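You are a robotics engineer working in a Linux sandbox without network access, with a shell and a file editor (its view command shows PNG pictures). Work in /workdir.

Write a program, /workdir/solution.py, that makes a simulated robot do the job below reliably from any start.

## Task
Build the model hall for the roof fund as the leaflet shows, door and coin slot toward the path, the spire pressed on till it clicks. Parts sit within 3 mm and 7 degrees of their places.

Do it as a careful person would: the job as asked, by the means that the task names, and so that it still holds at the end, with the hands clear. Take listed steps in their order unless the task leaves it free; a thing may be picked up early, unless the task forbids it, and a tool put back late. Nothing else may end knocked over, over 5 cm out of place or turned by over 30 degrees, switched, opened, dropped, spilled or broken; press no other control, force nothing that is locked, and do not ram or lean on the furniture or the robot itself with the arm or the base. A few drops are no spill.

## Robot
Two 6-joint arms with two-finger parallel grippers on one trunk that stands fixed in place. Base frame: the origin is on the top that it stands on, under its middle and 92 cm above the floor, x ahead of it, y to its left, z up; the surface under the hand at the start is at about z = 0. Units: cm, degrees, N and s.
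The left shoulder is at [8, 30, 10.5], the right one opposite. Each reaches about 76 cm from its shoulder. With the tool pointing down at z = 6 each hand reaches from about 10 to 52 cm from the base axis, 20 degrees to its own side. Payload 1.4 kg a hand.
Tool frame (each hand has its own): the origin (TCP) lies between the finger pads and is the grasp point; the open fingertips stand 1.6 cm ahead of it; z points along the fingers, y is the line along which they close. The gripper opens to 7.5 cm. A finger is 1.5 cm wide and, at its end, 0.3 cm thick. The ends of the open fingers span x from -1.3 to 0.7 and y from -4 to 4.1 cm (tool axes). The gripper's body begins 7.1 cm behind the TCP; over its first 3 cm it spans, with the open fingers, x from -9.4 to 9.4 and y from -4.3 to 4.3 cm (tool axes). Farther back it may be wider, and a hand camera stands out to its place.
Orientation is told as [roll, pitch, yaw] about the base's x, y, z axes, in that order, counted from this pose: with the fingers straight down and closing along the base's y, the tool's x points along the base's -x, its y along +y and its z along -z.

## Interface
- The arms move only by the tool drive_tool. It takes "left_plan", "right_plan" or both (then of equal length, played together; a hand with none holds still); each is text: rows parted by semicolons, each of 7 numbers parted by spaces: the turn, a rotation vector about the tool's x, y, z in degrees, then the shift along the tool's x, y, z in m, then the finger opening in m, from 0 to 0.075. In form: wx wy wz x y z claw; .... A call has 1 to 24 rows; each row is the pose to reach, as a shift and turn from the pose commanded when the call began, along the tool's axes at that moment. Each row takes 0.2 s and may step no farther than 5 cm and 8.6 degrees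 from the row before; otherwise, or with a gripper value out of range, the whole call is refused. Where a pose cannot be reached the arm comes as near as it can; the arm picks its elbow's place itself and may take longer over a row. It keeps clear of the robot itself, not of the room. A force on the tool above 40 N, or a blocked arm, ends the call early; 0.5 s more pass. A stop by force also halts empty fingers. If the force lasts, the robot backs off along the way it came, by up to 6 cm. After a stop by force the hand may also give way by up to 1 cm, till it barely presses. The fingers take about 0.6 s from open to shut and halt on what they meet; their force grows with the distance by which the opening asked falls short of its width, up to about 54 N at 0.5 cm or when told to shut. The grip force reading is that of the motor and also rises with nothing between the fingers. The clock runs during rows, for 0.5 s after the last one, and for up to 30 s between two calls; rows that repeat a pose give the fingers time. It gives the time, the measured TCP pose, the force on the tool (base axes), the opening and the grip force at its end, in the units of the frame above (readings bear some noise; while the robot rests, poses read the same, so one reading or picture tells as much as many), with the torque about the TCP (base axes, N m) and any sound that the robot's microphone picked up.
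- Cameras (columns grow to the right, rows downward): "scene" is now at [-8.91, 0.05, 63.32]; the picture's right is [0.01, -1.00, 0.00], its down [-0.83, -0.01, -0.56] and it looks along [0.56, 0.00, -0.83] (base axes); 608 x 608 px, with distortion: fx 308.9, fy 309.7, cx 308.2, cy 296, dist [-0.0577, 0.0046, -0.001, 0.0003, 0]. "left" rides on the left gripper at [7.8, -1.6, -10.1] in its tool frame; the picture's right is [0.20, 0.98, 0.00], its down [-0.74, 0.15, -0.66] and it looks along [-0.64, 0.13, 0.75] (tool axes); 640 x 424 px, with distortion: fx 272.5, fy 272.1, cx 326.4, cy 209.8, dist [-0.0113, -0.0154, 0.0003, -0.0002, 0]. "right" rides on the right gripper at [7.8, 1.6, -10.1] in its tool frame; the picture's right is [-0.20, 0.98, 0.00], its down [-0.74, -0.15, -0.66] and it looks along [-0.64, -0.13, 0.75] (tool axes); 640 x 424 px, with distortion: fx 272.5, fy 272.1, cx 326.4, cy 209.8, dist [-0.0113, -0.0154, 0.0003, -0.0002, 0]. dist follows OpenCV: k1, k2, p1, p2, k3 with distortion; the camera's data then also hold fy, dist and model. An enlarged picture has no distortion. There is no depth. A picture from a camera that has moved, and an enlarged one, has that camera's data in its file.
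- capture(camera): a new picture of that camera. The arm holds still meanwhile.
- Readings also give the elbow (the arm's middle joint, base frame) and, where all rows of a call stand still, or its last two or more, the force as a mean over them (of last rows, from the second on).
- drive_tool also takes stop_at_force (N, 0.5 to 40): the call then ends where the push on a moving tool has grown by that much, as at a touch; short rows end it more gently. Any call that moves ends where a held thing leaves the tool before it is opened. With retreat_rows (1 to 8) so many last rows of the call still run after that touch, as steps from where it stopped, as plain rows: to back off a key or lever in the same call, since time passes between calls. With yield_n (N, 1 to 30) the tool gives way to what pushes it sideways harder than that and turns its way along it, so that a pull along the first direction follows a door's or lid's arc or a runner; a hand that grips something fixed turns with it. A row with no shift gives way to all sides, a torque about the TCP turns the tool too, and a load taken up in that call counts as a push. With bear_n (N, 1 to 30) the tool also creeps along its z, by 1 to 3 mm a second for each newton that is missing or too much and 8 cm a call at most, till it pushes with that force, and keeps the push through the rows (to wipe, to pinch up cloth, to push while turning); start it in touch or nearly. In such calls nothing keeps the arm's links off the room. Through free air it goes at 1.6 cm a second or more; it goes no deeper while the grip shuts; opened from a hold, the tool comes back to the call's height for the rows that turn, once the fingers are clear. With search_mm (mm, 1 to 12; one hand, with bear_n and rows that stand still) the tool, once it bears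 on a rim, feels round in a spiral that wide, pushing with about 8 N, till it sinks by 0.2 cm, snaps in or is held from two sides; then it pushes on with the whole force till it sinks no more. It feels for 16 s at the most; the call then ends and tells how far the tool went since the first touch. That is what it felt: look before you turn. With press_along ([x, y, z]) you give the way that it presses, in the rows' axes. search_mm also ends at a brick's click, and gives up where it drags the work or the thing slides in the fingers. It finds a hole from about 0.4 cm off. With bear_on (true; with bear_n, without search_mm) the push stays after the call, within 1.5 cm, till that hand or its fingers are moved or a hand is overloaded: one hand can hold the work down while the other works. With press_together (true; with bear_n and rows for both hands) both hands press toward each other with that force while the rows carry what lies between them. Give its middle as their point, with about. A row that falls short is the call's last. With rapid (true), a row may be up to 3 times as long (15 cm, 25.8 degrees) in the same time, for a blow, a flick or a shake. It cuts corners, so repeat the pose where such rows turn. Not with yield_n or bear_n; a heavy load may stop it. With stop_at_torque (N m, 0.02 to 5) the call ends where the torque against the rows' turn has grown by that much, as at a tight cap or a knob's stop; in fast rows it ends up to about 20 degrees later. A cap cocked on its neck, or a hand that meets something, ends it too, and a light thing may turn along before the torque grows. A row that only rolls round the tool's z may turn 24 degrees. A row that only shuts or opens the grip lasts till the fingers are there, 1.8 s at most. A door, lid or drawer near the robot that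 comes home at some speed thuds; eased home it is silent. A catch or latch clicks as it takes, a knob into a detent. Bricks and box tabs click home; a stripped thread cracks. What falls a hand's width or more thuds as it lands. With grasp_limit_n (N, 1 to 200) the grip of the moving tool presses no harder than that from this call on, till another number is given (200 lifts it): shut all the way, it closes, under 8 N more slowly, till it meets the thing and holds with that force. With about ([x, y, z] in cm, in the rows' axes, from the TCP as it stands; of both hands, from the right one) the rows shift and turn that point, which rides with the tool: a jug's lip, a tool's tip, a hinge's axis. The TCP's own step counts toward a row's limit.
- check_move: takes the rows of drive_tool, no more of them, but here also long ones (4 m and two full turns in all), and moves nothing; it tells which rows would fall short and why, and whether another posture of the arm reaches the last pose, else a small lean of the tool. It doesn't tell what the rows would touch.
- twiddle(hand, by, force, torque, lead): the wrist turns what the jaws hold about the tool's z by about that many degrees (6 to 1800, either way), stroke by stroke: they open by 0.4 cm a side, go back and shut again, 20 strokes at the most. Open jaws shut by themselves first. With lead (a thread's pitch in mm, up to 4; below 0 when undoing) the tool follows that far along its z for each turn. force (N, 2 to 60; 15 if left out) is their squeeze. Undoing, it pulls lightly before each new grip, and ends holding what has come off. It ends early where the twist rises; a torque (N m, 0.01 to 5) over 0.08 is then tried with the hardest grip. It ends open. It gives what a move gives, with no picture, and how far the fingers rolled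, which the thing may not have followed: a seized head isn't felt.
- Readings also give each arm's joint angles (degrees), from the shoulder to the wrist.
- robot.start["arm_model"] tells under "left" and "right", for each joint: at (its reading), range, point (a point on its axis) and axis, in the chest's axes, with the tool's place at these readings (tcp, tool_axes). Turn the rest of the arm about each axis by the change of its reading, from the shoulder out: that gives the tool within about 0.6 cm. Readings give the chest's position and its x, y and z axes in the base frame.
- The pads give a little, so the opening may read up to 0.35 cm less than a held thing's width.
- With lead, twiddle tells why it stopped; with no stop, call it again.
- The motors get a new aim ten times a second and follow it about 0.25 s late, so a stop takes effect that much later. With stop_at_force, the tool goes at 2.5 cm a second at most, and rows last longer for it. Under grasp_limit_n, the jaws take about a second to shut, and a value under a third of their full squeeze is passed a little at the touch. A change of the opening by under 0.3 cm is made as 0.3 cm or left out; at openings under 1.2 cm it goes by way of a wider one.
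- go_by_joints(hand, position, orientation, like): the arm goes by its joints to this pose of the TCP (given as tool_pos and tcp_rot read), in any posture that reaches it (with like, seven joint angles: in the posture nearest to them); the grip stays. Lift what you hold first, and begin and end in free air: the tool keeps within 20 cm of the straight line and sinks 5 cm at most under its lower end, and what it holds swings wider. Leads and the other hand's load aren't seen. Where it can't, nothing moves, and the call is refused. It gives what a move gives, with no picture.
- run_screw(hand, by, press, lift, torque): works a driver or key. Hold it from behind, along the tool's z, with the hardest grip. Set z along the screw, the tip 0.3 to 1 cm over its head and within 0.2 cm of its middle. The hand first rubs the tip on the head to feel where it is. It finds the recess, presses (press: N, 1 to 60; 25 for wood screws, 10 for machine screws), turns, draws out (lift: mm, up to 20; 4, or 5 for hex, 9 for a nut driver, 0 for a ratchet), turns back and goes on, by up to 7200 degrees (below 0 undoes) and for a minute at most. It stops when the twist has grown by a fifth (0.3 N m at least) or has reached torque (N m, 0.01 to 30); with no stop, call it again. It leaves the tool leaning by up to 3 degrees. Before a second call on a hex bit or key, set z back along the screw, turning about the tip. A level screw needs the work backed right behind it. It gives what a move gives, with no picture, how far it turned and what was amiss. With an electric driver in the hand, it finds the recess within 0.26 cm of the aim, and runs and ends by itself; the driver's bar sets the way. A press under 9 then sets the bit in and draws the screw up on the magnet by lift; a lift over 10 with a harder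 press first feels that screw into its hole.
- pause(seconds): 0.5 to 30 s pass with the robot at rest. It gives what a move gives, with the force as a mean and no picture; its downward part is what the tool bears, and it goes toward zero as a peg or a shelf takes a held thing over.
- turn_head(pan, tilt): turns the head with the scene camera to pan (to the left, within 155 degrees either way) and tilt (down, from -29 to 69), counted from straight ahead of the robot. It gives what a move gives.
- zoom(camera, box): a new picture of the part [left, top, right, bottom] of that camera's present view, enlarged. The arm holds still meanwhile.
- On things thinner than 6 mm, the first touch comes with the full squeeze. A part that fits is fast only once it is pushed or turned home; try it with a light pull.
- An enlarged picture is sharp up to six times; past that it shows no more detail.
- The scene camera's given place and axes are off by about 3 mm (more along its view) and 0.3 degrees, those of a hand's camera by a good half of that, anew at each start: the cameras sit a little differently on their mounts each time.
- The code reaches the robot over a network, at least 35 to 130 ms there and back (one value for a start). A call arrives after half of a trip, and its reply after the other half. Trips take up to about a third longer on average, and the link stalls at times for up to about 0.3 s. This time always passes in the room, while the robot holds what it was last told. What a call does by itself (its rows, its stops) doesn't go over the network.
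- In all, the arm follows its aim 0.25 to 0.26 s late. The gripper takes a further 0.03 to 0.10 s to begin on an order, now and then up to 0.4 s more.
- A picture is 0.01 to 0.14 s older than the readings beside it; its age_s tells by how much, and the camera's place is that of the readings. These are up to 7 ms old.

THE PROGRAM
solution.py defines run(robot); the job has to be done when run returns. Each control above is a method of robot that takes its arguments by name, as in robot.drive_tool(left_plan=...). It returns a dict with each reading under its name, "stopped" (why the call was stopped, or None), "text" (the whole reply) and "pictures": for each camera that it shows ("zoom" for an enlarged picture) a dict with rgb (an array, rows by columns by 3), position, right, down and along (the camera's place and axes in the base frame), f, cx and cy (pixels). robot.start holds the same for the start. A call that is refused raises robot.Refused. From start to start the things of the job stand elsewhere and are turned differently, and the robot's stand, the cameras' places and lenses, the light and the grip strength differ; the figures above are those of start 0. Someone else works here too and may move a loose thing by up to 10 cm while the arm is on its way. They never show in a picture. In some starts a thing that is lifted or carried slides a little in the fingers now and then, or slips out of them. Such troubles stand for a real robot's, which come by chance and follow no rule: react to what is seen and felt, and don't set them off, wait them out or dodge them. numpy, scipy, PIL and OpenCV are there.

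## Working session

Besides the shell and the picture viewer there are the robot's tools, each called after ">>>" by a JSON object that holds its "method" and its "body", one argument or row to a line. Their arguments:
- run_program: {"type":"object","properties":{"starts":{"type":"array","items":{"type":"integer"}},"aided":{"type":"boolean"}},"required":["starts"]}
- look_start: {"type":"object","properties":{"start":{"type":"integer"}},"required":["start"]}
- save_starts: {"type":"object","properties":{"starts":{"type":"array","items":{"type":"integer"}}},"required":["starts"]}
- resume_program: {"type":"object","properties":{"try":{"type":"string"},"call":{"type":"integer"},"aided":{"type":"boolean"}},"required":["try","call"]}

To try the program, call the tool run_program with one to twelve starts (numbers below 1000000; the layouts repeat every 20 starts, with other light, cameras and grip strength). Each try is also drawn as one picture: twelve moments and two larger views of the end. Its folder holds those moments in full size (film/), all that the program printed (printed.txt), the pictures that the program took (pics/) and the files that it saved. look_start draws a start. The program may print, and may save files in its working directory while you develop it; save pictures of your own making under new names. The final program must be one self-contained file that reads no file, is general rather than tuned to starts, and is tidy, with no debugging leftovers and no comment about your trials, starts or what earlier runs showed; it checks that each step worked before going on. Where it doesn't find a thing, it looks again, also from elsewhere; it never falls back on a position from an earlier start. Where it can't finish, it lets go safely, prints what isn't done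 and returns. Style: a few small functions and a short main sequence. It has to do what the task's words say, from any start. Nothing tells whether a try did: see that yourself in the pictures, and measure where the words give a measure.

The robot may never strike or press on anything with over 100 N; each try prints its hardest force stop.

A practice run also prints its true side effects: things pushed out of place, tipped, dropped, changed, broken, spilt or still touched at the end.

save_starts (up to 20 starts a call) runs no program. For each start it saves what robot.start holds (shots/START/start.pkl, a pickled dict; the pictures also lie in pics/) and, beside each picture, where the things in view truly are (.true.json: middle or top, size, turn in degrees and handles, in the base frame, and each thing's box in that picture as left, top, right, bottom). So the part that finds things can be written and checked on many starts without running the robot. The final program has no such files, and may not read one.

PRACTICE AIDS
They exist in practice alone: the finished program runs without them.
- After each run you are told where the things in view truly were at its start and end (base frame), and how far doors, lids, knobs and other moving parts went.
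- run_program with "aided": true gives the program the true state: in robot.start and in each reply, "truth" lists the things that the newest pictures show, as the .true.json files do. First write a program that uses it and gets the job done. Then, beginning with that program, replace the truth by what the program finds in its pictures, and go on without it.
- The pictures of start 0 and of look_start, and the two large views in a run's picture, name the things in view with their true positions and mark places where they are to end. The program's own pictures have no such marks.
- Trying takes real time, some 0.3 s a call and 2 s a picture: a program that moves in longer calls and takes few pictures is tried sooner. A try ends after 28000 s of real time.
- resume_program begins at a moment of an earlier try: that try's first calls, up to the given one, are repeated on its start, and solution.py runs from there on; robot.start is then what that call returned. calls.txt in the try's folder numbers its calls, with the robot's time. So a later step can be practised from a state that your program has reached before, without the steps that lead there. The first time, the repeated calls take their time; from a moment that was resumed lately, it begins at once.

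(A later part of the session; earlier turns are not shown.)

```bash
cd /workdir; cat src/f_find.py src/g_site.py
```

```text
# ---------------------------------------------------------------- finding parts in the head camera

# hue (degrees), its tolerance, and the ranges of saturation and of brightness against the table's white
COLOURS = {"lawn": (110, 25, (0.25, 1), (0.3, 2)), "leaf": (125, 35, (0.2, 1), (0.08, 0.6)),
           "teal": (172, 20, (0.25, 1), (0.15, 2)), "red": (2, 12, (0.42, 1), (0.2, 2)),
           "orange": (17, 8, (0.58, 1), (0.3, 2)), "yellow": (48, 9, (0.6, 1), (0.45, 2)),
           "slate": (222, 40, (0.06, 0.5), (0.18, 0.7)), "white": (0, 180, (0, 0.22), (0.6, 3)),
           "grey": (0, 180, (0, 0.22), (0.3, 0.95)), "blue": (218, 15, (0.55, 1), (0.15, 2)),
           "wood": (33, 10, (0.3, 0.68), (0.5, 2))}


def table_white(view):
    pixels = view.rgb.reshape(-1, 3).astype(float)
    low, high = pixels.min(1), pixels.max(1)
    return np.median(pixels[(low > 0.7 * high) & (high > np.percentile(high, 60)) & (high < 250)], axis=0)


def colour_mask(view, white, name):
    balanced = cv2.GaussianBlur(view.rgb / white, (0, 0), 0.8).astype(np.float32)
    hue, saturation, value = np.moveaxis(cv2.cvtColor(balanced, cv2.COLOR_RGB2HSV), 2, 0)
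    middle, tolerance, (low, high), (dark, bright) = COLOURS[name]
    return ((np.abs((hue - middle + 180) % 360 - 180) <= tolerance) & (saturation >= low) & (saturation <= high)
            & (value >= dark) & (value <= bright)).astype(np.float32)


def outline_mask(view, point_sets):
    mask = np.zeros(view.size[::-1], np.uint8)
    for points in point_sets:
        cv2.fillConvexPoly(mask, cv2.convexHull(np.round(view.project(points)).astype(np.int32)), 1)
    return mask


def silhouette(view, thing):
    return outline_mask(view, [apply(thing.pose, corners) for corners in thing.shape.corners
                               if corners[:, 2].max() > thing.shape.sunk])


def on_plane(view, pixel, z):
    ray = view.ray(pixel)
    return view.pose[:3, 3] + ray * (z - view.pose[2, 3]) / ray[2]


def colour_spots(mask, size, count):
    """The pixels about which most of a patch of that size has the colour, and least of its surroundings."""
    blur = lambda width: cv2.blur(cv2.blur(mask, (int(width) | 1,) * 2), (int(width) | 1,) * 2)
    density, spots = blur(0.6 * size) - 0.7 * blur(2.4 * size), []
    while len(spots) < count and density.max() > 0.1:
        row, column = np.unravel_index(density.argmax(), density.shape)
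        spots.append(np.array([column, row], float))
        cv2.circle(density, (int(column), int(row)), int(size * 0.6), 0, -1)
    return spots


def candidates(view, maps, colour, kind, ground, others, count):
    """Standing poses of that kind of part that the view supports, as (score, thing), the best first."""
    shape, period = KINDS[kind].shape, KINDS[kind].period
    extent = np.ptp(shape.outline, axis=0)
    scale = view.f / norm(on_plane(view, view.size / 2, ground) - view.pose[:3, 3])
    size, results = scale * np.sqrt(extent[1] * max(extent[0], 0.7 * extent[2])), []
    for spot in colour_spots(colour, size, count):
        x, y, _ = on_plane(view, spot, ground + 0.6 * extent[2])
        middle, guesses = np.array([x, y, ground + extent[2] / 2]), []
        for yaw in np.arange(0, period, 600 / max(extent[1] * scale, 40)):
            thing = Thing(kind, shape, upright(x, y, ground, yaw))
            points, directions = edge_points(view, [thing], [], spacing=max(3, size / 12))
            if len(points) > 12:
                shift, score = best_shift(view, maps, points, directions, int(size * 0.35) + 4)
                thing.pose[:2, 3] = on_plane(view, view.project(middle) + shift, middle[2])[:2]
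                guesses.append((score, thing))
        for _, thing in sorted(guesses, key=lambda guess: -guess[0])[:4]:
            thing.pose = fit([view], [thing], others, thing.pose, KINDS[kind].standing, (4, 2))[0] @ thing.pose
            filled = colour[silhouette(view, thing) > 0].sum() / (silhouette(view, thing).sum() + 1)
            results.append((agreement([view], [thing], others) * min(1, filled / 0.5), thing))
    return sorted(results, key=lambda result: -result[0])


def board_outline(view, white, plate):
    """The corners of the wooden board that the plate lies on."""
    lawn = cv2.dilate(silhouette(view, plate), np.ones((7, 7), np.uint8))
    wood = cv2.morphologyEx(colour_mask(view, white, "wood").astype(np.uint8), cv2.MORPH_OPEN, np.ones((3, 3), np.uint8))
    labels = cv2.connectedComponents(wood | lawn)[1]
    pixels = np.argwhere(labels == np.median(labels[lawn > 0]))[:, ::-1]
    rim = [on_plane(view, pixel, plate.pose[2, 3])[:2] for pixel in cv2.convexHull(pixels.astype(np.int32))[:, 0]]
    return cv2.boxPoints(cv2.minAreaRect(np.float32(rim))).astype(float)


def stitch(tiles):
    """One picture from enlarged ones that share their camera."""
    f = min(tile["f"] for tile in tiles)
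    spans = np.array([(np.array([[0, 0], tile["rgb"].shape[1::-1]]) - (tile["cx"], tile["cy"])) * f / tile["f"] for tile in tiles])
    centre, size = -spans.min((0, 1)), np.ptp(spans, axis=(0, 1)).astype(int)
    rgb = np.zeros((size[1], size[0], 3), np.uint8)
    for tile, span in zip(tiles, spans):
        scale = f / tile["f"]
        matrix = np.c_[scale * np.eye(2), span[0] + centre + (scale - 1) / 2]
        cv2.warpAffine(np.ascontiguousarray(tile["rgb"]), matrix, tuple(map(int, size)), rgb, cv2.INTER_LINEAR, cv2.BORDER_TRANSPARENT)
    return dict(tiles[0], rgb=rgb, f=f, cx=centre[0], cy=centre[1])


def door_shows(view, blue, wall):
    """How much of the wall's door is blue in the view."""
    door = apply(wall.pose, [(-0.4, y, z) for y in (-0.7, 0.7) for z in (2, 3, 4)])
    return read_pixels(blue, view.project(door)).mean() * (1 - hidden(door - 0.3 * wall.pose[:3, 0], view.pose[:3, 3], [wall]).mean())


def print_shows(view, sign):
    """Above zero if the sign's front is turned to the camera and bears print, below zero if it is so turned and bare."""
    face = apply(sign.pose, [(-0.4, y, z) for y in np.linspace(-1.5, 1.5, 30) for z in np.linspace(3.7, 4.9, 8)])
    shade = read_pixels(view.image, view.project(face))[:, 0]
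    return (sign.pose[:3, 0] @ (sign.pose[:3, 3] - view.pose[:3, 3]) > 0) * np.sign(shade.std() / shade.mean() - 0.08) / 2


def find_parts(view, white, board, ground, kinds, known):
    """Finds one standing part for each of the kinds, among things that are known already."""
    maps, found = edge_maps(view, 1.5), []
    free = outline_mask(view, [level(board, ground) + level(0.9 * board + 0.1 * board.mean(0), ground + 4)])
    for thing in known:
        free &= 1 - silhouette(view, thing)
    for kind in kinds:
        colour = colour_mask(view, white, KINDS[kind].colour) * free
        results = candidates(view, maps, colour, kind, ground, known + found, 6)
        if kind == "door wall":
            blue = colour_mask(view, white, "blue")
            results.sort(key=lambda result: -result[0] * (1 + door_shows(view, blue, result[1])))
        if kind == "sign":
            results += [(score, copy_of(sign, sign.pose @ upright(0, 0, 0, 180))) for score, sign in results]
            results.sort(key=lambda result: -result[0] * (1 + print_shows(view, result[1])))
        LOG.append(("find", kind, [(s, t.pose) for s, t in results[:5]])) #dev
        if results and results[0][0] > 0.45:
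            found.append(results[0][1])
            free &= 1 - cv2.dilate(silhouette(view, found[-1]), np.ones((5, 5), np.uint8))
    return found


# ---------------------------------------------------------------- the work place

IN_FINGERS = np.array([0.3, 0.1, 0.3, 0.8 * DEG, 4 * DEG, 0.4 * DEG])


def hand_points(arm, opening):
    """Points on the fingers, the gripper's body, the wrist and the camera, in the tool's frame."""
    points = []
    for z in np.linspace(1.7, -6.8, 18):
        far, near, thick = (np.interp(z, FINGER[:, 0], column) for column in FINGER.T[1:])
        points += [(x, side * (opening / 2 + y), z) for x in np.linspace(far, near, 6) for side in (-1, 1) for y in (0, thick)]
    points += itertools.product(np.linspace(-9.3, 1.8, 8), np.linspace(-5.5, 5.5, 9), (-6.8, -10))
    points += [point for z in (-13, -16, -20) for point in level(circle(-3.5, 0, 4.5, 12), z)]
    points += [arm.mount[:3, 3] + corner for corner in itertools.product((-1.4, 0, 1.4), repeat=3)]
    return np.vstack([points, np.linspace(arm.mount[:3, 3], (3, 0, -13), 6)])


def trust_depth(motion, part, eye):
    """The motion, with no more of it along the line of sight than goes with a slide that shows across it."""
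    middle = part.outline.mean(0)
    ray, shift = unit(middle - eye), apply(motion, middle) - middle
    slide = norm(np.cross(shift, ray)) + 2 * norm(offset(np.eye(4), motion)[3:])
    allowed = 0.06 + 2 * max(slide - 0.2, 0)
    return frame(ray * (np.clip(shift @ ray, -allowed, allowed) - shift @ ray)) @ motion


class Site:
    """The arms, the board, and every part as it was last seen."""

    def __init__(self, robot):
        self.robot, self.arms = robot, [Arm(robot, side) for side in ("left", "right")]
        self.arms[0].other, self.arms[1].other = self.arms[::-1]
        self.plate, self.loose, self.built = None, [], []
        self.board, self.ground = None, 0.0

    @property
    def standing(self):
        return [thing for thing in self.built + self.loose if not thing.held]

    def gaps(self, points, things):
        """How far the points are from each thing, from the board, from what is round it and from the leaflet."""
        gaps = []
        for thing in things:
            local = apply(inv(thing.pose), points)
            gaps.append(min((local @ planes[:, :3].T + planes[:, 3]).max(1).min() for planes in thing.shape.solids))
        outward = unit(self.board + np.roll(self.board, 1, axis=0) - 2 * self.board.mean(0))
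        beyond = points[:, :2] @ outward.T - (self.board * outward).sum(1)
        height, (near, *sides, far) = points[:, 2] - self.ground, outward[:, 0].argsort()
        return np.array(gaps + [height.min(), np.maximum(2 - beyond[:, sides].max(1), height - 9).min(),
                                (0.5 * height - 0.87 * beyond[:, far]).min()])

    def headroom(self, arm, points, joints, gap, floor=0.0):
        """The lift of the shoulder from which on the points of the hand keep this gap from everything and stay above the floor."""
        for lift in np.arange(40, -1, -2) * DEG:
            lifted = apply(arm.forward(joints - SHOULDER * lift)[0], points)
            near = [thing for thing in self.standing if thing.outline[:, 2].max() > lifted[:, 2].min() - gap]
            if lifted[:, 2].min() < self.ground + floor or self.gaps(lifted, near).min() < gap:
                return lift + 2 * DEG
        return 0.0

    def swing(self, arm, joints, opening=None, short=0.0):
        """Takes the hand over everything to these true joint angles; its shoulder stops short, the more where room is scarce."""
        points, start = hand_points(arm, max(arm.width, opening or 0)), arm.joints + arm.error
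        if arm.part:
            points = np.vstack([points, apply(arm.hold, arm.part.shape.outline)])
        arm.recall(joints)
        lifts = np.array([self.headroom(arm, points, one, 2.5, 8) for one in np.linspace(start, joints, 15)])
        lifts = np.max([np.r_[lifts[1:], 0], lifts, np.r_[0, lifts[:-1]]], axis=0)
        path = list(np.linspace(arm.joints, joints - arm.error, 15) - np.outer(lifts + PLAY[1], SHOULDER))
        end = joints - arm.error - SAG - SHOULDER * max(short, self.headroom(arm, points, joints, 1.1))
        arm.drive([path[0]] * 2)
        arm.drive(path[1:] + [path[-1], end, end], opening)

    def approach(self, arm, goal, opening=None):
        """Swings to a pose a little above and behind the goal."""
        for back in (2, 0):
            joints = arm.posture(frame(goal[:3, 2] * (-back, -back, 0)) @ goal)
            if joints is not None and arm.margin(joints) > 0:
                return self.swing(arm, joints, opening, 4 * DEG)
        raise Trouble("a pose is out of reach")

    def park(self, arm):
        if norm(arm.joints - PARKED) > 10 * DEG:
            self.swing(arm, PARKED)
            arm.anchor(PARKED)

    def locate(self, arm, view, doubt):
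        """Tells from a picture of the hand camera where the hand truly is; False if it can't. Loose parts
        that are missing where they stood are marked, and no longer gone by."""
        marks = [thing for thing in self.standing if not thing.strayed]
        view.pose = arm.pose @ arm.mount
        found = register(view, marks, self.in_view(arm), arm.pose[:3, 3], doubt)
        if 0.4 < found < 0.82:
            others = self.in_view(arm)
            gone = [part for part in self.loose if part in marks and len(edge_points(view, [part], others)[0]) > 25
                    and agreement([view], [part], others) < 0.25]
            if len(gone) == 1:
                marks.remove(gone[0])
                found = register(view, marks, others, arm.pose[:3, 3], 0.5)
                gone[0].strayed = found > 0.75
                LOG.append(("strayed " + gone[0].kind, found)) #dev
        if found > 0.62:
            arm.learn(view.pose)
        LOG.append(("located", found)) #dev
        return found > 0.62

    def look(self, arm, doubt=0.8, about=None, needed=True):
        """Pictures of the hand camera, which also tell where the hand truly is: a wide one, and one enlarged about some points."""
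        views = [View(self.robot.capture(camera=arm.side)["pictures"][arm.side])]
        wide = views[0]
        located = self.locate(arm, wide, doubt)
        found = LOG[-1][1] #dev
        wide.pose = arm.pose @ arm.mount
        if about is not None and located:
            pixels = np.clip(wide.project(about), 0, wide.size)
            half = wide.size / 2 * np.clip(((np.ptp(pixels, axis=0) + 24) / wide.size).max(), 0.25, 0.8)
            middle = np.clip((pixels.min(0) + pixels.max(0)) / 2, half, wide.size - half)
            box = [int(value) for value in np.r_[middle - half, middle + half]]
            views.append(View(self.robot.zoom(camera=arm.side, box=box)["pictures"]["zoom"]))
            views[1].pose = wide.pose
            marks = self.built if arm.part else [thing for thing in self.standing if not thing.strayed]
            motion, found = fit(views, marks, self.in_view(arm), wide.pose, [0.1] * 3 + [0.4 * DEG] * 3, (4, 2))
            if found > 0.5:
                arm.learn(inv(motion) @ wide.pose)
        for view in views:
            view.pose = arm.pose @ arm.mount
            LOG.append(("look", arm.side, view, [copy_of(t, t.pose) for t in self.in_view(arm)], found, arm.joints, arm.error)) #dev
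        if needed and not located:
            raise Trouble("the hand camera does not show what it should")
        return views

    def in_view(self, arm):
        """All that the hand camera may show, with the hand and what it holds at their present places."""
        hand = Thing("hand", finger_shape(arm.width, 0.15), arm.pose)
        hand.held = True
        if arm.part:
            arm.part.pose = arm.load
        return self.built + self.loose + [hand]

    def refit(self, arm, views, thing, spread, reaches=(8, 4, 2)):
        """Moves a standing thing to where the views show it; gives the share of its edges that were found."""
        motion, found = fit(views, [thing], self.in_view(arm), thing.pose, spread, reaches)
        LOG.append(("refit", thing.kind, motion @ thing.pose, found, offset(thing.pose, motion @ thing.pose))) #dev
        if found > 0.45:
            thing.pose = motion @ thing.pose
        return found

    def check_hold(self, arm, views):
        """Sees how the part lies in the fingers, which keep it square but may let it slide."""
        others, tool = [thing for thing in self.in_view(arm) if thing is not arm.part], arm.pose
        first = copy_of(arm.part, tool @ arm.first_hold)
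        refine = lambda guess: fit(views, [first], others, tool, IN_FINGERS, (4, 3, 2), guess)
        motion, found = refine(arm.load @ inv(first.pose))
        if found < 0.8:
            results = [refine(guess) for guess in slide_guesses(views[0], first, others, tool)]
            motion, found = max(results + [(motion, found + 0.03)], key=lambda result: result[1])
        LOG.append(("refit", "held " + first.kind, motion @ first.pose, found, offset(np.eye(4), inv(tool) @ motion @ tool))) #dev
        if found < 0.45:
            raise Trouble(f"the {first.kind} is not seen in the fingers")
        arm.hold = inv(tool) @ trust_depth(motion, first, views[0].pose[:3, 3]) @ first.pose

    def survey(self):
        """An enlarged head camera view of the whole board, and the table's white."""
        wide = View(self.robot.capture(camera="scene")["pictures"]["scene"])
        white = table_white(wide)
        if self.plate is None:
            results = candidates(wide, edge_maps(wide, 1.3), colour_mask(wide, white, "lawn"), "plate", 2.0, [], 3)
            if not results or results[0][0] < 0.5:
                raise Trouble("the base plate was not found")
            self.board = board_outline(wide, white, results[0][1])
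        pixels = wide.project(level(self.board, self.ground) + level(self.board, self.ground + 6))
        low, high = np.clip(pixels.min(0), 0, None), np.minimum(pixels.max(0), wide.size)
        side = int(max(high[1] - low[1], (high[0] - low[0]) / 3) + 8)
        corners = np.clip([(x, (low[1] + high[1] - side) / 2) for x in np.linspace(low[0], high[0] - side, 3)], 0, wide.size - side)
        view = View(stitch([self.robot.zoom(camera="scene", box=[x, y, x + side, y + side])["pictures"]["zoom"]
                            for x, y in corners.astype(int).tolist()]))
        if self.plate is None:
            self.plate = plate = results[0][1]
            plate.pose = fit([view], [plate], [], plate.pose, [1, 1, 1, 1e-4, 1e-4, 5 * DEG], (10, 5, 2))[0] @ plate.pose
            self.built, self.ground = [plate], plate.pose[2, 3]
        register(view, self.built, self.built, view.pose[:3, 3], 0.4)
        return view, white


# ---------------------------------------------------------------- choosing the hand and the grasp

def grasp_frame(turn, lean, pad):
    axes = tool_turn(turn, lean)
    return frame(pad - 0.7 * axes[:, 2], axes)


def clear_height(part, grasp):
    """How far the hand has to rise to get its fingertips off the part."""
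    return part.shape.outline[:, 2].max() - apply(grasp, (0, 0, 1.7))[2] + 0.6


def stance_cost(site, arm, part, place, grasp, rise, opening):
    """How awkward it is to hold the part at this place and rise from it; infinite where it can't be done."""
    pose, others = place @ grasp, [thing for thing in site.standing if thing is not part]
    postures = [arm.posture(raised(pose, height)) for height in (0, rise)]
    margin = min(-1 if joints is None else min(arm.margin(joints), joints[2] / DEG - 28) for joints in postures)
    if margin < 4:
        return np.inf
    hand = hand_points(arm, opening)
    fingers, body = (np.vstack([apply(raised(pose, height), points) for height in np.linspace(0, rise, 4)])
                     for points in (hand[hand[:, 2] > -6.7], hand[hand[:, 2] <= -6.7]))
    gaps = np.minimum(site.gaps(fingers, others), site.gaps(body, others) - 0.8)
    if gaps.min() < 0.05:
        return np.inf
    unseen = hidden(apply(raised(place, 1), part.shape.outline), (raised(pose, 1) @ arm.mount)[:3, 3], others).mean()
    return np.exp(-gaps / 0.6).sum() + 2 / margin + 2 * unseen + norm(pose[:2, 3] - arm.pivots[0, :2]) / 60


def best_plan(site, parts, seats, entry):
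    """The best way to take one of the parts to one of the seats: (cost, part, arm, grasp, width, seat's number), or None."""
    picks, best, least = [], None, np.inf
    for part, arm, lean in itertools.product(parts, site.arms, range(-24, 49, 4)):
        for turn, width, pad in KINDS[part.kind].grips:
            picks.append((((lean - 12) / 25) ** 2, part, arm, grasp_frame(turn, lean, pad), width))
    for cost, part, arm, grasp, width in sorted(picks, key=lambda pick: pick[0]):
        rise = clear_height(part, grasp)
        if cost + 1.2 > least:
            break
        cost += stance_cost(site, arm, part, part.pose, grasp, max(rise, part.shape.sunk + 1), width + 1.6)
        for number, seat in enumerate(seats):
            if cost + 0.6 < least:
                total = cost + stance_cost(site, arm, part, seat, grasp, max(rise, entry + 1), width + 1)
                if total < least:
                    best, least = (total, part, arm, grasp, width, number), total
    LOG.append(("plan", least, best and (best[1].kind, best[2].side) + best[3:])) #dev
    return best
```

```bash
cd /workdir; cat src/h_work.py src/i_place.py src/j_main.py; cat devlog.py devrun.py mk.sh sm.py
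```

```text
# ---------------------------------------------------------------- picking

KIT = ["roof", "long wall", "door wall"] + ["short wall"] * 2 + ["post"] * 4 + ["tower", "step", "chimney", "spire", "tree", "sign"]
SEATED = np.array([0.04, 0.04, 0.5, DEG, DEG, 3 * DEG])
BUILT_IN = np.array([0.03, 0.03, 0.01, 0.2 * DEG, 0.2 * DEG, 1 * DEG])


def find_loose(site):
    """Finds the parts that are not built in yet, with the arms out of the way."""
    for arm in site.arms:
        site.park(arm)
    view, white = site.survey()
    site.loose = [part for part in site.loose if not part.strayed and agreement([view], [part], site.standing) > 0.55]
    kinds = list(KIT)
    for thing in site.standing[1:]:
        kinds.remove(thing.kind)
    site.loose += find_parts(view, white, site.board, site.ground, kinds, site.standing)
    LOG.append(("survey", view, [copy_of(t, t.pose) for t in site.standing])) #dev


def shoulder_turn(arm, drop):
    """The turn of the shoulder that lowers the hand by drop."""
    return -drop / arm.forward(arm.joints)[1][2, 1]


def spot(site, arm, part, doubt=0.8, close=False):
    views = site.look(arm, doubt, part.outline if close else None)
    if site.refit(arm, views, part, KINDS[part.kind].standing * (1, 1, 1, 1, 1, 0.2), (5, 3, 2)) < 0.55:
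        part.strayed = True
        raise Trouble(f"the {part.kind} is not where it was")


def pick(site, arm, part, grasp, width):
    rise = clear_height(part, grasp)
    site.approach(arm, raised(part.pose @ grasp, rise), min(width + 1.6, 7.5))
    spot(site, arm, part, doubt=2.5)
    arm.glide(raised(part.pose @ grasp, rise), pace=0.8)
    spot(site, arm, part, close=True)
    arm.glide(raised(part.pose @ grasp, 0.1), pace=0.5)
    for _ in range(3):
        spot(site, arm, part)
        miss = offset(np.eye(4), inv(arm.pose) @ part.pose @ grasp)
        LOG.append(("grasp miss", miss)) #dev
        if norm(miss[:3] / (0.25, 0.15, 0.25)) < 1:
            break
        goal = arm.reach(part.pose @ grasp)
        arm.settle(goal - SHOULDER * shoulder_turn(arm, 0.6))
        arm.dip(goal[1])
    arm.grip(0)
    if not width - 0.45 < arm.width < width + 0.45:
        raise Trouble(f"the fingers did not close on the {part.kind}")
    arm.hold = arm.first_hold = twist(miss * (1, 0, 1, 0, 1, 0), np.zeros(3)) @ inv(grasp)
    arm.part, part.held, arm.clicked = part, True, False
    arm.rise(part.shape.sunk + 1)


# ---------------------------------------------------------------- placing

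class Seat:
    """A place for a kind of part on a built one; depth is the way from the first touch to home."""

    def __init__(self, kind, base, place, depth, yaw=0):
        self.kind, self.base, self.place, self.depth, self.yaw = kind, base, place, depth, yaw
        self.in_grooves = kind.endswith("wall") and depth > 3

    def turned(self, angle):
        return Seat(self.kind, self.base, self.place, self.depth, self.yaw + angle)

    def alike(self):
        return [self.turned(angle) for angle in range(0, 360, max(KINDS[self.kind].period, 30))]

    def nominal(self, site):
        return next(thing for thing in site.built if thing.kind == self.base).pose @ upright(*self.place, self.yaw)

    def mates(self, site):
        """The built parts that guide this one, but for the plate."""
        if self.in_grooves:
            posts = [thing for thing in site.built if thing.kind == "post"]
            return sorted(posts, key=lambda post: norm(post.pose[:2, 3] - self.nominal(site)[:2, 3]))[:2]
        return [thing for thing in site.built[1:] if thing.kind == self.base]

    def pose(self, site):
        pose = self.nominal(site)
        if self.in_grooves:
            one, other = (apply(inv(pose) @ post.pose, (0, 0, 8)) for post in self.mates(site))
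            pose = pose @ upright(*(one + other)[:2] / 2, 0, -(one[0] - other[0]) / (one[1] - other[1]) / DEG)
        return pose


def present_seat(site, part):
    """The place where a loose part stands, as a seat to put it back in."""
    pose = inv(site.plate.pose) @ part.pose
    return Seat(part.kind, "plate", pose[:3, 3], part.shape.sunk, np.arctan2(pose[1, 0], pose[0, 0]) / DEG)


def sight(site, arm, seat, doubt=0.8, close=False):
    """Looks at the held part and its seat; gives the part's pose at the mouth of the seat."""
    mouth, corners = raised(seat.pose(site), seat.depth), arm.part.shape.outline
    views = site.look(arm, doubt, np.vstack([apply(arm.load, corners), apply(raised(mouth, -0.6), corners)]) if close else None)
    for mate in seat.mates(site) if close else []:
        site.refit(arm, views, mate, BUILT_IN, (3, 2))
    site.check_hold(arm, views)
    return raised(seat.pose(site), seat.depth)


def side_miss(arm, mouth):
    """How far the held part's foot would miss the mouth if the shoulder lowered it."""
    turn = shoulder_turn(arm, arm.load[2, 3] - mouth[2, 3])
    there = arm.forward(arm.joints + arm.error + SHOULDER * turn)[0] @ arm.hold
    corners = arm.part.shape.outline
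    foot = corners[corners[:, 2] < 0.01] * (KINDS[arm.part.kind].period > 1)
    LOG.append(("miss", offset(there, mouth), arm.load[2, 3] - mouth[2, 3])) #dev
    return norm((apply(there, foot) - apply(mouth, foot))[:, :2], axis=1).max()


def line_up(site, arm, seat, bias):
    """Brings the held part over the mouth of its seat, so that the shoulder alone can put it in."""
    for _ in range(5):
        mouth = bias @ sight(site, arm, seat, close=True)
        height, miss = arm.load[2, 3] - mouth[2, 3], side_miss(arm, mouth)
        if miss < 0.07 and height < 1.5:
            break
        if miss > 0.4 or not 0.35 < height < 1.5:
            arm.settle(arm.reach(arm.over(mouth @ inv(arm.hold), 1.0)))
        for _ in range(3):
            if side_miss(arm, mouth) > 0.045:
                arm.settle(arm.trim(mouth), WRIST)
    return mouth


def enter(site, arm, seat):
    """Gets the held part's foot into its seat. Where it stalls on the rim, that shows how deep in the picture it truly is."""
    bias, way = np.eye(4), min(seat.depth, 0.6)
    for _ in range(5):
        mouth = line_up(site, arm, seat, bias)
        arm.dip(arm.joints[1] + shoulder_turn(arm, arm.load[2, 3] - mouth[2, 3] + way), 0.5 * DEG)
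        mouth = sight(site, arm, seat, close=True)
        sunk, ray = mouth[2, 3] - arm.load[2, 3], arm.load[:3, 3] - (arm.pose @ arm.mount)[:3, 3]
        LOG.append(("entered", offset(mouth, arm.load))) #dev
        if sunk > 0.7 * way - 0.12:
            return
        bias = frame(ray / ray[2] * np.clip(0.05 - sunk, -0.15, 0.15))
        arm.dip(arm.joints[1] - shoulder_turn(arm, 0.9))
    raise Trouble(f"the {seat.kind} did not go into its place")


def lower(site, arm, seat):
    """Slides the held part home, with a tremor where it sticks."""
    height, stuck = arm.load[2, 3] - seat.pose(site)[2, 3], 0
    while height > 0.08 and stuck < (3 if height > 0.35 else 1):
        if stuck:
            arm.dip(arm.joints[1] + shoulder_turn(arm, 0.1), DEG)
        arm.glide(raised(seat.pose(site), max(height - 2.2, -0.2)) @ inv(arm.hold), pace=0.2)
        site.look(arm, needed=False)
        LOG.append(("lowered", offset(seat.pose(site), arm.load))) #dev
        before, height = height, arm.load[2, 3] - seat.pose(site)[2, 3]
        stuck += height > before - 0.1
    if height > 0.6:
        raise Trouble(f"the {seat.kind} sticks on its way in")


def press(arm):
    """Presses the held part down, harder and harder, till it clicks."""
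    for force in (5, 8, 11, 14, 17, 20, 22, 24, 26, 28, 30, 30, 32, 32):
        if not arm.clicked:
            arm.push(force)
            LOG.append(("pressed", arm.reply["text"], force, arm.command, arm.joints, arm.force)) #dev
    arm.drive(np.linspace(arm.command, arm.joints - SAG, 6))
    if not arm.clicked:
        raise Trouble(f"the {arm.part.kind} did not click")


def release(arm, width):
    """Opens the fingers and lifts them clear of the part."""
    part, grasp = arm.part, inv(arm.hold)
    arm.drive([arm.joints - SAG] * 2)
    part.pose = arm.load
    arm.part, part.held = None, False
    arm.grip(width + 1)
    arm.rise(clear_height(part, grasp))


def check_seated(site, arm, part, seat):
    """Sees whether the part has come to rest in its seat."""
    views = site.look(arm, about=part.outline, needed=False)
    let_go_at = part.pose
    if seat.depth:
        part.pose = seat.pose(site)
    found = site.refit(arm, views, part, SEATED if seat.depth else KINDS[part.kind].standing)
    miss = offset(seat.nominal(site), part.pose)
    LOG.append(("placed " + seat.kind, found, miss)) #dev
    if seat.kind == "spire" and arm.clicked or found > 0.55 and norm(miss[:3]) < 0.25 and norm(miss[3:5]) < 2.5 * DEG:
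        part.pose = seat.pose(site)
        site.refit(arm, views, part, BUILT_IN, (5, 3, 2))
    elif seat.depth or found < 0.55:
        part.pose = part.pose if found > 0.55 else let_go_at
        raise Trouble(f"the {seat.kind} does not sit in its place")


def place(site, arm, seat, width):
    part = arm.part
    site.check_hold(arm, site.look(arm, needed=False))
    site.approach(arm, raised(seat.pose(site), seat.depth + 1) @ inv(arm.hold))
    mouth = sight(site, arm, seat, doubt=2.5)
    if arm.load[2, 3] > mouth[2, 3] + 4.5:
        arm.glide(frame(arm.pose[:3, 2] * (-1, -1, 0)) @ raised(mouth, 3) @ inv(arm.hold), pace=0.6)
        mouth = sight(site, arm, seat)
    arm.glide(arm.over(mouth @ inv(arm.hold), 1.0), pace=0.5)
    if seat.depth:
        enter(site, arm, seat)
    lower(site, arm, seat)
    if seat.base == "tower":
        press(arm)
    release(arm, width)
    check_seated(site, arm, part, seat)


def withdraw(site, arm, seat):
    """Takes the held part back out of a seat that it may be in."""
    arm.drive([arm.joints - SAG] * 2)
    height = seat.pose(site)[2, 3] + seat.depth + 1.5 - arm.load[2, 3]
    arm.rise(np.clip(height, 0.5, seat.depth + 1.5))


def set_down(site, arm, seat, width):
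    """Lowers the held part onto a seat as well as it is known to lie in the fingers, and lets go."""
    goal = seat.pose(site) @ inv(arm.hold)
    site.approach(arm, raised(goal, seat.depth + 1))
    site.look(arm, 2.5, needed=False)
    arm.glide(raised(goal, seat.depth + 1))
    site.look(arm, needed=False)
    arm.glide(goal, pace=0.2)
    release(arm, width)


# ---------------------------------------------------------------- the leaflet's steps

FRONT, BACK = HOUSE_X - POST_X, HOUSE_X + POST_X
LEAFLET = [Seat("post", "plate", (x, y, 0.6), 1.4, yaw) for x, y, yaw in
           ((BACK, -POST_Y, 180), (BACK, POST_Y, -90), (FRONT, -POST_Y, 90), (FRONT, POST_Y, 0))] + [
    Seat("short wall", "plate", (HOUSE_X, POST_Y, 2), 6.6, 90),
    Seat("short wall", "plate", (HOUSE_X, -POST_Y, 2), 6.6, 90),
    Seat("long wall", "plate", (BACK, 0, 2), 6.6),
    Seat("door wall", "plate", (FRONT, 0, 2), 6.6),
    Seat("step", "plate", (-3.05, 0, 1.5), 0.5),
    Seat("roof", "plate", (HOUSE_X, 0, 7.8), 0.8),
    Seat("chimney", "roof", (2.6, -5.2, 4.2), 1.0),
    Seat("tower", "roof", (0, 0, 5.39), 1.0),
    Seat("spire", "tower", (0, 0, 3.8), 1.0),
    Seat("tree", "plate", (-5.6, 6.6, 0.5), 1.5),
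    Seat("sign", "plate", (-5.6, -6.6, 0.5), 1.5)]


def plan_for(site, parts, seats):
    plan = best_plan(site, parts, [seat.pose(site) for seat in seats], seats[0].depth)
    return plan and plan[:-1] + (seats[plan[-1]],)


def detour(site, parts, seat):
    """A plan that sets a part down where it can be taken anew for its seat, or None."""
    rest = Seat("step", "plate", (-6.2, 0, 2), 0) if seat.kind == "step" else seat
    plans = []
    for angle in (0, 90, -90):
        first = plan_for(site, parts, [rest.turned(angle)])
        if first:
            part, pose = first[1], first[1].pose
            part.pose = first[-1].pose(site)
            second = plan_for(site, [part], seat.alike())
            part.pose = pose
            if second:
                plans.append((first[0] + second[0], first))
    return min(plans, key=lambda plan: plan[0])[1] if plans else None


def transfer(site, plan):
    """Takes a part to its seat. If it won't go in at two tries, it is put back."""
    _, part, arm, grasp, width, seat = plan
    site.park(arm.other)
    pick(site, arm, part, grasp, width)
    origin = present_seat(site, part)
    for goal in (seat, seat, origin):
        try:
            place(site, arm, goal, width)
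            break
        except Trouble as trouble:
            LOG.append(("trouble", "held: " + str(trouble))) #dev
            if not arm.still_holds():
                raise
            print("Trying anew:", trouble)
            withdraw(site, arm, goal)
    if arm.part:
        set_down(site, arm, origin, width)
    if goal is origin:
        raise Trouble(f"the {part.kind} was put back")
    return part


def fit_in(site, seat):
    parts = [part for part in site.loose if part.kind == seat.kind]
    if not parts:
        raise Trouble(f"no {seat.kind} was found")
    plan = plan_for(site, parts, seat.alike())
    if plan is None:
        first = detour(site, parts, seat)
        plan = first and plan_for(site, [transfer(site, first)], seat.alike())
    if plan is None:
        raise Trouble(f"no way was found to bring the {seat.kind} to its place")
    part = transfer(site, plan)
    site.loose.remove(part)
    site.built.append(part)


def clear_hands(site):
    """Lets go and gets the hands up from the work."""
    for arm in site.arms:
        if arm.still_holds():
            release(arm, arm.width)
        elif norm(arm.joints - PARKED) > 10 * DEG:
            arm.grip(min(max(arm.opening, arm.width + 1), 7.5))
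            arm.rise(2)


def build(site, seat):
    """Builds one part in. After a mishap it clears the hands, looks at the board anew and tries again."""
    afresh = any(part.strayed for part in site.loose)
    for _ in range(5):
        try:
            if afresh:
                clear_hands(site)
                find_loose(site)
            return fit_in(site, seat)
        except Trouble as trouble:
            print("Trying anew:", trouble)
            LOG.append(("trouble", str(trouble))) #dev
            afresh = True
    raise Trouble(f"the {seat.kind} could not be built in")


def begin(site):
    for arm in site.arms:
        arm.anchor(arm.joints - SHOULDER * 20 * DEG)
        arm.anchor(PARKED)
    site.robot.turn_head(pan=0, tilt=55)
    find_loose(site)


import pickle, time, traceback
def dump():
    plain = lambda v: {"view": {k: x for k, x in v.__dict__.items() if k != "image"}} if isinstance(v, View) else {"thing": (v.kind, v.pose, v.held, 2 * np.abs(v.shape.corners[0][:, 1]).min() + 0.3)} if isinstance(v, Thing) else [plain(x) for x in v] if isinstance(v, (list, tuple)) else v
    pickle.dump(plain(LOG), open("log.pkl", "wb"))

def run(robot):
    site = Site(robot)
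    todo = PARTS.get(robot.start["head pan, tilt"][0], range(15))
    try:
        begin(site)
        if (10 in todo or 11 in todo) and 9 not in todo:
            roof = [p for p in site.loose if p.kind == "roof"][0]; site.loose.remove(roof); site.built.append(roof)
        for number in todo:
            LOG.append(("step", number, max(a.reply["t"] for a in site.arms)))
            build(site, LEAFLET[number])
        for arm in site.arms: site.park(arm)
    except Exception:
        print(traceback.format_exc()[-200:])
    dump()
#!/bin/bash
cd /workdir; (cat src/[a-z]_*.py devlog.py devrun.py; echo "PARTS = ${1:-dict()}") > solution.py; python3 -c "import ast;ast.parse(open('solution.py').read())"; python3 -m pyflakes solution.py 2>/dev/null | head
from rl import *
def summary(run,full=False):
    L=load(run); print('==',run); zoom=False; first=True; n=0; row=''
    for i,e in enumerate(L):
        k=e[0]
        if k=='step': print('%d STEP %d t=%.0f'%(i,e[1],e[2]))
        elif k=='look': zoom=e[2]['view']['f']>300
        elif k=='drive':
            n+=len(e[2])==18
            if e[6]: print(i,'  STOP',e[6][:110])
        elif k=='grasp miss': gm=e[1]; first=True; n=0
        elif k=='refit' and e[1].startswith('held'):
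            h=e
            if zoom and first: first=False; full and print(i,'  %s %.2f'%(e[1],e[3]),fmt(e[4]),'gm',fmt(gm)[:3])
        elif k=='entered' and (full or e[1][2]>-.3): print(i,'  entered',fmt(e[1]),'settles',n)
        elif k=='lowered' and full: print(i,'  lowered',fmt(e[1]))
        elif k.startswith('placed'): print(i,' ',k,'%.2f'%e[1],fmt(e[2]))
        elif k=='trouble': print(i,'  TROUBLE',e[1][:120])
        elif k=='pressed': print(i,'  pressed',[l for l in e[1].split('\n') if any(w in l for w in('ound','lick','force','stop','bear'))])
if __name__=='__main__':
    for r in sys.argv[2:]: summary(sys.argv[1]+'_start'+r.rstrip('f'),r.endswith('f'))
```

```bash
cd /workdir; df -h . | tail -1; du -sh runs; ls -la runs/013_start0/log.pkl; free -g | head -2; ./mk.sh
```

```text
/dev/vda        252G  2.7G   79G   4% /
1.2G	runs
-rw-r--r-- 1 agent agent 17959184 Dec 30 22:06 runs/013_start0/log.pkl
               total        used        free      shared  buff/cache   available
Mem:               3           0           3           0           0           3
```

>>> {"method": "run_program", "body": {
  "starts": [0,1,2,4,9,11]
}}

```text
start 0: the program did not end by itself; ended at 898 s after 503 calls; force stops 0; side effects: none; picture: runs/014_start0/film.png
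truly, at the start (base frame, cm): corner post middle [23.8, -9.8, 6.0], turned -90.0 degrees; corner post middle [23.8, -15.3, 6.0], turned -90.0 degrees; corner post middle [29.3, -9.8, 6.0], turned -90.0 degrees; corner post middle [29.3, -15.3, 6.0], turned -90.0 degrees; door wall middle [23.8, 25.2, 5.3], turned -90.0 degrees; long window wall middle [29.8, 25.2, 5.3], turned -90.0 degrees; short window wall middle [35.8, 21.2, 5.3], turned -90.0 degrees; short window wall middle [35.8, 30.7, 5.3], turned -90.0 degrees; model roof middle [44.3, -15.3, 5.2], turned -90.0 degrees; bell tower middle [45.8, 31.2, 4.4], turned -90.0 degrees; chimney middle [45.8, 19.2, 3.8], turned -90.0 degrees; door step middle [45.8, 11.2, 2.8], turned -90.0 degrees; lawn sign middle [23.8, -21.8, 4.7], turned -90.0 degrees; model tree middle [30.3, -21.8, 5.6], turned -90.0 degrees; spire middle [45.8, 25.2, 4.0], turned -90.0 degrees; dinner bun middle [49.0, -34.5, 2.2]
truly, at the end (base frame, cm): corner post middle [28.2, 10.7, 6.6], turned -89.0 degrees; corner post middle [28.2, -0.3, 6.6], turned 0.0 degrees; door wall middle [28.1, 5.2, 7.3], turned -90.0 degrees; model roof middle [31.9, 5.3, 13.0], turned -90.0 degrees; bell tower middle [45.8, 31.2, 4.4], turned -90.0 degrees; chimney middle [45.8, 19.2, 3.8], turned -90.0 degrees; door step middle [26.4, 5.1, 4.3], turned -90.0 degrees; lawn sign middle [23.8, -21.8, 4.7], turned -90.0 degrees; model tree middle [30.3, -21.8, 5.6], turned -90.0 degrees; spire middle [45.8, 25.2, 4.0], turned -90.0 degrees; hall model board middle [36.8, 5.2, 1.7], turned -90.0 degrees; lawn base middle [29.3, 5.2, 3.0], turned -90.0 degrees; model hall leaflet middle [64.5, 5.2, 13.3], turned -90.0 degrees; soup bowl middle [49.5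, 46.0, 2.7], turned 90.0 degrees; measuring cup middle [33.9, 48.0, 3.0], turned 110.0 degrees; star cookie mould middle [63.0, 41.0, 1.1], turned 90.0 degrees

start 1: the program did not end by itself; ended at 1344 s after 717 calls; force stops 0; side effects: none; picture: runs/014_start1/film.png
truly, at the start (base frame, cm): corner post middle [23.8, -19.8, 6.0], turned -90.0 degrees; corner post middle [23.8, -25.3, 6.0], turned -90.0 degrees; corner post middle [29.3, -19.8, 6.0], turned -90.0 degrees; corner post middle [29.3, -25.3, 6.0], turned -90.0 degrees; door wall middle [23.8, 15.2, 5.3], turned -90.0 degrees; long window wall middle [29.8, 15.2, 5.3], turned -90.0 degrees; short window wall middle [35.8, 11.2, 5.3], turned -90.0 degrees; short window wall middle [35.8, 20.7, 5.3], turned -90.0 degrees; model roof middle [44.3, -25.3, 5.2], turned -90.0 degrees; bell tower middle [45.8, 21.2, 4.4], turned -90.0 degrees; chimney middle [45.8, 9.2, 3.8], turned -90.0 degrees; door step middle [45.8, 1.2, 2.8], turned -90.0 degrees; lawn sign middle [23.8, -31.8, 4.7], turned -90.0 degrees; model tree middle [30.3, -31.8, 5.6], turned -90.0 degrees; spire middle [45.8, 15.2, 4.0], turned -90.0 degrees; measuring cup middle [33.9, 38.0, 3.0], turned 110.0 degrees
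truly, at the end (base frame, cm): corner post middle [28.2, 0.7, 6.6], turned -90.0 degrees; corner post middle [28.2, -10.3, 6.6], turned 0.0 degrees; door wall middle [28.1, -4.8, 7.3], turned -90.0 degrees; model roof middle [31.9, -4.9, 13.0], turned -90.0 degrees; bell tower middle [31.9, -4.9, 17.6], turned 180.0 degrees; chimney middle [34.5, -10.1, 15.8], turned 180.0 degrees; door step middle [26.3, -4.9, 4.3], turned -90.0 degrees; lawn sign middle [23.8, -31.8, 4.7], turned -90.0 degrees; model tree middle [23.7, 1.8, 6.1], turned -51.0 degrees; spire middle [31.9, -4.9, 21.0], turned -121.0 degrees; measuring cup middle [33.9, 38.0, 3.0], turned 110.0 degrees; dinner bun middle [49.0, -44.5, 2.2]; dinner bun middle [49.1, -54.1, 2.4]; soup bowl middle [49.5, 36.0, 2.7], turned 90.0 degrees; pie plate middle [36.0, 62.0, 1.2], turned 90.0 degrees; kitchen scale tare button middle [49.4, 58.5, 1.9], slid to -0.0 (shut 0.0, open 0.2)
truly, parts that move: kitchen scale tare button slides from 0 (shut) to 2 (open) mm: -0 at the start, -0 to -0 on the way, -0 at the end
Trying anew: a pose is out of reach
Trying anew: the fingers did not close on the sign
Trying anew: the sign is not where it was
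Trying anew: the sign is not where it was
Trying anew: the sign is not where it was

start 2: the program ran to its end; ended at 1701 s after 920 calls; force stops 0; side effects: none; picture: runs/014_start2/film.png
truly, at the start (base frame, cm): corner post middle [23.8, -9.8, 6.0], turned -90.0 degrees; corner post middle [23.8, -15.3, 6.0], turned -90.0 degrees; corner post middle [29.3, -9.8, 6.0], turned -90.0 degrees; corner post middle [29.3, -15.3, 6.0], turned -90.0 degrees; door wall middle [23.8, 25.2, 5.3], turned -90.0 degrees; long window wall middle [29.8, 25.2, 5.3], turned -90.0 degrees; short window wall middle [35.8, 21.2, 5.3], turned -90.0 degrees; short window wall middle [35.8, 30.7, 5.3], turned -90.0 degrees; model roof middle [44.3, -15.3, 5.2], turned -90.0 degrees; bell tower middle [45.8, 31.2, 4.4], turned -90.0 degrees; chimney middle [45.8, 19.2, 3.8], turned -90.0 degrees; door step middle [45.8, 11.2, 2.8], turned -90.0 degrees; lawn sign middle [23.8, -21.8, 4.7], turned -90.0 degrees; model tree middle [30.3, -21.8, 5.6], turned -90.0 degrees; spire middle [45.8, 25.2, 4.0], turned -90.0 degrees; dinner bun middle [49.0, -34.5, 2.2]
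truly, at the end (base frame, cm): corner post middle [28.3, 10.7, 6.6], turned -90.0 degrees; corner post middle [28.2, -0.4, 6.6], turned 0.0 degrees; door wall middle [28.2, 5.1, 7.3], turned -90.0 degrees; model roof middle [32.0, 5.0, 13.0], turned -90.0 degrees; bell tower middle [32.0, 5.0, 17.6], turned 90.0 degrees; chimney middle [34.6, -0.2, 15.8], turned 180.0 degrees; door step middle [26.3, 5.1, 4.3], turned -90.0 degrees; lawn sign middle [23.7, -1.4, 5.2], turned -90.0 degrees; model tree middle [23.8, 11.8, 6.1], turned -50.0 degrees; spire middle [32.0, 5.0, 21.0], turned -149.0 degrees; measuring cup middle [33.9, 48.0, 3.0], turned 110.0 degrees; soup bowl middle [49.5, 46.0, 2.7], turned 90.0 degrees; dinner bun middle [49.1, -44.1, 2.4]; dinner bun middle [49.0, -34.5, 2.2]; baking sheet middle [55.0, -39.0, 1.0], turned 180.0 degrees; dinner bun middle [61.2, -43.9, 2.3]
truly, parts that move: kitchen scale tare button slides from 0 (shut) to 2 (open) mm: -0 at the start, -0 to -0 on the way, -0 at the end
Trying anew: the step is not where it was
Trying anew: the spire did not go into its place
Trying anew: the spire did not go into its place
Trying anew: the hand camera does not show what it should
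Trying anew: the spire was put back

start 4: the program ran to its end; ended at 138 s after 72 calls; force stops 0; side effects: none; picture: runs/014_start4/film.png
truly, at the start (base frame, cm): corner post middle [23.8, -4.8, 6.0], turned -90.0 degrees; corner post middle [23.8, -10.3, 6.0], turned -90.0 degrees; corner post middle [29.3, -4.8, 6.0], turned -90.0 degrees; corner post middle [29.3, -10.3, 6.0], turned -90.0 degrees; door wall middle [23.8, 30.2, 5.3], turned -90.0 degrees; long window wall middle [29.8, 30.2, 5.3], turned -90.0 degrees; short window wall middle [35.8, 26.2, 5.3], turned -90.0 degrees; short window wall middle [35.8, 35.7, 5.3], turned -90.0 degrees; model roof middle [44.3, -10.3, 5.2], turned -90.0 degrees; bell tower middle [45.8, 36.2, 4.4], turned -90.0 degrees; chimney middle [45.8, 24.2, 3.8], turned -90.0 degrees; door step middle [45.8, 16.2, 2.8], turned -90.0 degrees; lawn sign middle [23.8, -16.8, 4.7], turned -90.0 degrees; model tree middle [30.3, -16.8, 5.6], turned -90.0 degrees; spire middle [45.8, 30.2, 4.0], turned -90.0 degrees; dinner bun middle [49.0, -29.5, 2.2]
truly, at the end (base frame, cm): corner post middle [23.8, -4.8, 6.0], turned -90.0 degrees; corner post middle [23.8, -10.3, 6.0], turned -90.0 degrees; corner post middle [29.3, -4.8, 6.0], turned -90.0 degrees; corner post middle [29.3, -10.3, 6.0], turned -90.0 degrees; door wall middle [23.8, 30.2, 5.3], turned -90.0 degrees; long window wall middle [29.8, 30.2, 5.3], turned -90.0 degrees; short window wall middle [35.8, 26.2, 5.3], turned -90.0 degrees; short window wall middle [35.8, 35.7, 5.3], turned -90.0 degrees; model roof middle [44.3, -10.3, 5.2], turned -90.0 degrees; lawn sign middle [23.8, -16.8, 4.7], turned -90.0 degrees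; model tree middle [30.3, -16.8, 5.6], turned -90.0 degrees; lawn base middle [29.3, 10.2, 3.0], turned -90.0 degrees; hall model board middle [36.8, 10.2, 1.7], turned -90.0 degrees; dinner bun middle [49.1, -39.1, 2.4]; dinner bun middle [49.0, -29.5, 2.2]; baking sheet middle [55.0, -34.0, 1.0], turned 180.0 degrees
Trying anew: a pose is out of reach
Trying anew: a pose is out of reach
Trying anew: a pose is out of reach
Trying anew: a pose is out of reach
Trying anew: a pose is out of reach
FLET[number])
    ~~~~~^^^^^^^^^^^^^^^^^^^^^^^
  File "solution.py", line 1422, in build
    raise Trouble(f"the {seat.kind} could not be built in")
<run_path>.Trouble: the post could not be built in

start 9: the program ran to its end; ended at 1606 s after 846 calls; force stops 0; side effects: none; picture: runs/014_start9/film.png
truly, at the start (base frame, cm): corner post middle [18.8, -4.8, 6.0], turned -90.0 degrees; corner post middle [18.8, -10.3, 6.0], turned -90.0 degrees; corner post middle [24.3, -4.8, 6.0], turned -90.0 degrees; corner post middle [24.3, -10.3, 6.0], turned -90.0 degrees; door wall middle [18.8, 30.2, 5.3], turned -90.0 degrees; long window wall middle [24.8, 30.2, 5.3], turned -90.0 degrees; short window wall middle [30.8, 26.2, 5.3], turned -90.0 degrees; short window wall middle [30.8, 35.7, 5.3], turned -90.0 degrees; model roof middle [39.3, -10.3, 5.2], turned -90.0 degrees; bell tower middle [40.8, 36.2, 4.4], turned -90.0 degrees; chimney middle [40.8, 24.2, 3.8], turned -90.0 degrees; door step middle [40.8, 16.2, 2.8], turned -90.0 degrees; lawn sign middle [18.8, -16.8, 4.7], turned -90.0 degrees; model tree middle [25.3, -16.8, 5.6], turned -90.0 degrees; spire middle [40.8, 30.2, 4.0], turned -90.0 degrees; dinner bun middle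 [44.0, -29.5, 2.2]
truly, at the end (base frame, cm): corner post middle [23.3, 4.6, 6.6], turned 0.0 degrees; corner post middle [23.2, 15.7, 6.6], turned -90.0 degrees; door wall middle [23.1, 10.1, 7.3], turned -90.0 degrees; model roof middle [26.8, 10.1, 13.0], turned -90.0 degrees; bell tower middle [26.8, 10.0, 17.6], turned -180.0 degrees; chimney middle [29.3, 4.9, 15.8], turned -180.0 degrees; door step middle [21.3, 10.2, 4.3], turned -90.0 degrees; lawn sign middle [18.8, 3.5, 5.2], turned -90.0 degrees; model tree middle [18.7, 16.7, 6.1], turned -11.0 degrees; spire middle [26.8, 10.0, 21.0], turned -151.0 degrees; measuring cup middle [28.9, 53.0, 3.0], turned 110.0 degrees; dinner bun middle [44.1, -39.1, 2.4]; soup bowl middle [44.5, 51.0, 2.7], turned 90.0 degrees; dinner bun middle [44.0, -29.5, 2.2]; baking sheet middle [50.0, -34.0, 1.0], turned 180.0 degrees; dinner bun middle [56.2, -38.9, 2.3]
Trying anew: the roof sticks on its way in
Trying anew: the sign did not go into its place
Trying anew: the sign does not sit in its place
Trying anew: no sign was found
Trying anew: no sign was found
Trying anew: no sign was found
Trying anew: no sign was found
FLET[number])
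    ~~~~~^^^^^^^^^^^^^^^^^^^^^^^
  File "solution.py", line 1422, in build
    raise Trouble(f"the {seat.kind} could not be built in")
<run_path>.Trouble: the sign could not be built in

start 11: the program did not end by itself; ended at 661 s after 375 calls; force stops 0; side effects: none; picture: runs/014_start11/film.png
truly, at the start (base frame, cm): corner post middle [18.8, 0.2, 6.0], turned -90.0 degrees; corner post middle [18.8, -5.3, 6.0], turned -90.0 degrees; corner post middle [24.3, 0.2, 6.0], turned -90.0 degrees; corner post middle [24.3, -5.3, 6.0], turned -90.0 degrees; door wall middle [18.8, 35.2, 5.3], turned -90.0 degrees; long window wall middle [24.8, 35.2, 5.3], turned -90.0 degrees; short window wall middle [30.8, 31.2, 5.3], turned -90.0 degrees; short window wall middle [30.8, 40.7, 5.3], turned -90.0 degrees; model roof middle [39.3, -5.3, 5.2], turned -90.0 degrees; bell tower middle [40.8, 41.2, 4.4], turned -90.0 degrees; chimney middle [40.8, 29.2, 3.8], turned -90.0 degrees; door step middle [40.8, 21.2, 2.8], turned -90.0 degrees; lawn sign middle [18.8, -11.8, 4.7], turned -90.0 degrees; model tree middle [25.3, -11.8, 5.6], turned -90.0 degrees; spire middle [40.8, 35.2, 4.0], turned -90.0 degrees; dinner bun middle [44.1, -34.1, 2.4]
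truly, at the end (base frame, cm): corner post middle [30.4, 9.7, 6.6], turned 90.0 degrees; corner post middle [23.2, 9.7, 6.6], turned -1.0 degrees; corner post middle [23.2, 20.7, 6.6], turned -90.0 degrees; door wall middle [23.1, 15.2, 7.3], turned -90.0 degrees; long window wall middle [30.5, 15.3, 7.3], turned 90.0 degrees; short window wall middle [26.8, 9.7, 7.3], turned 0.0 degrees; short window wall middle [26.8, 20.7, 7.3], turned 180.0 degrees; model roof middle [39.3, -5.3, 5.2], turned -90.0 degrees; bell tower middle [40.8, 41.2, 4.4], turned -90.0 degrees; chimney middle [40.8, 29.2, 3.8], turned -90.0 degrees; door step middle [21.4, 15.2, 4.3], turned -90.0 degrees; lawn sign middle [18.8, -11.8, 4.7], turned -90.0 degrees; model tree middle [25.3, -11.8, 5.6], turned -90.0 degrees; spire middle [40.8, 35.2, 4.0], turned -90.0 degrees; dinner bun middle [44.0, -24.5, 2.2]; hall model board middle [31.8, 15.2, 1.7], turned -90.0 degrees
```

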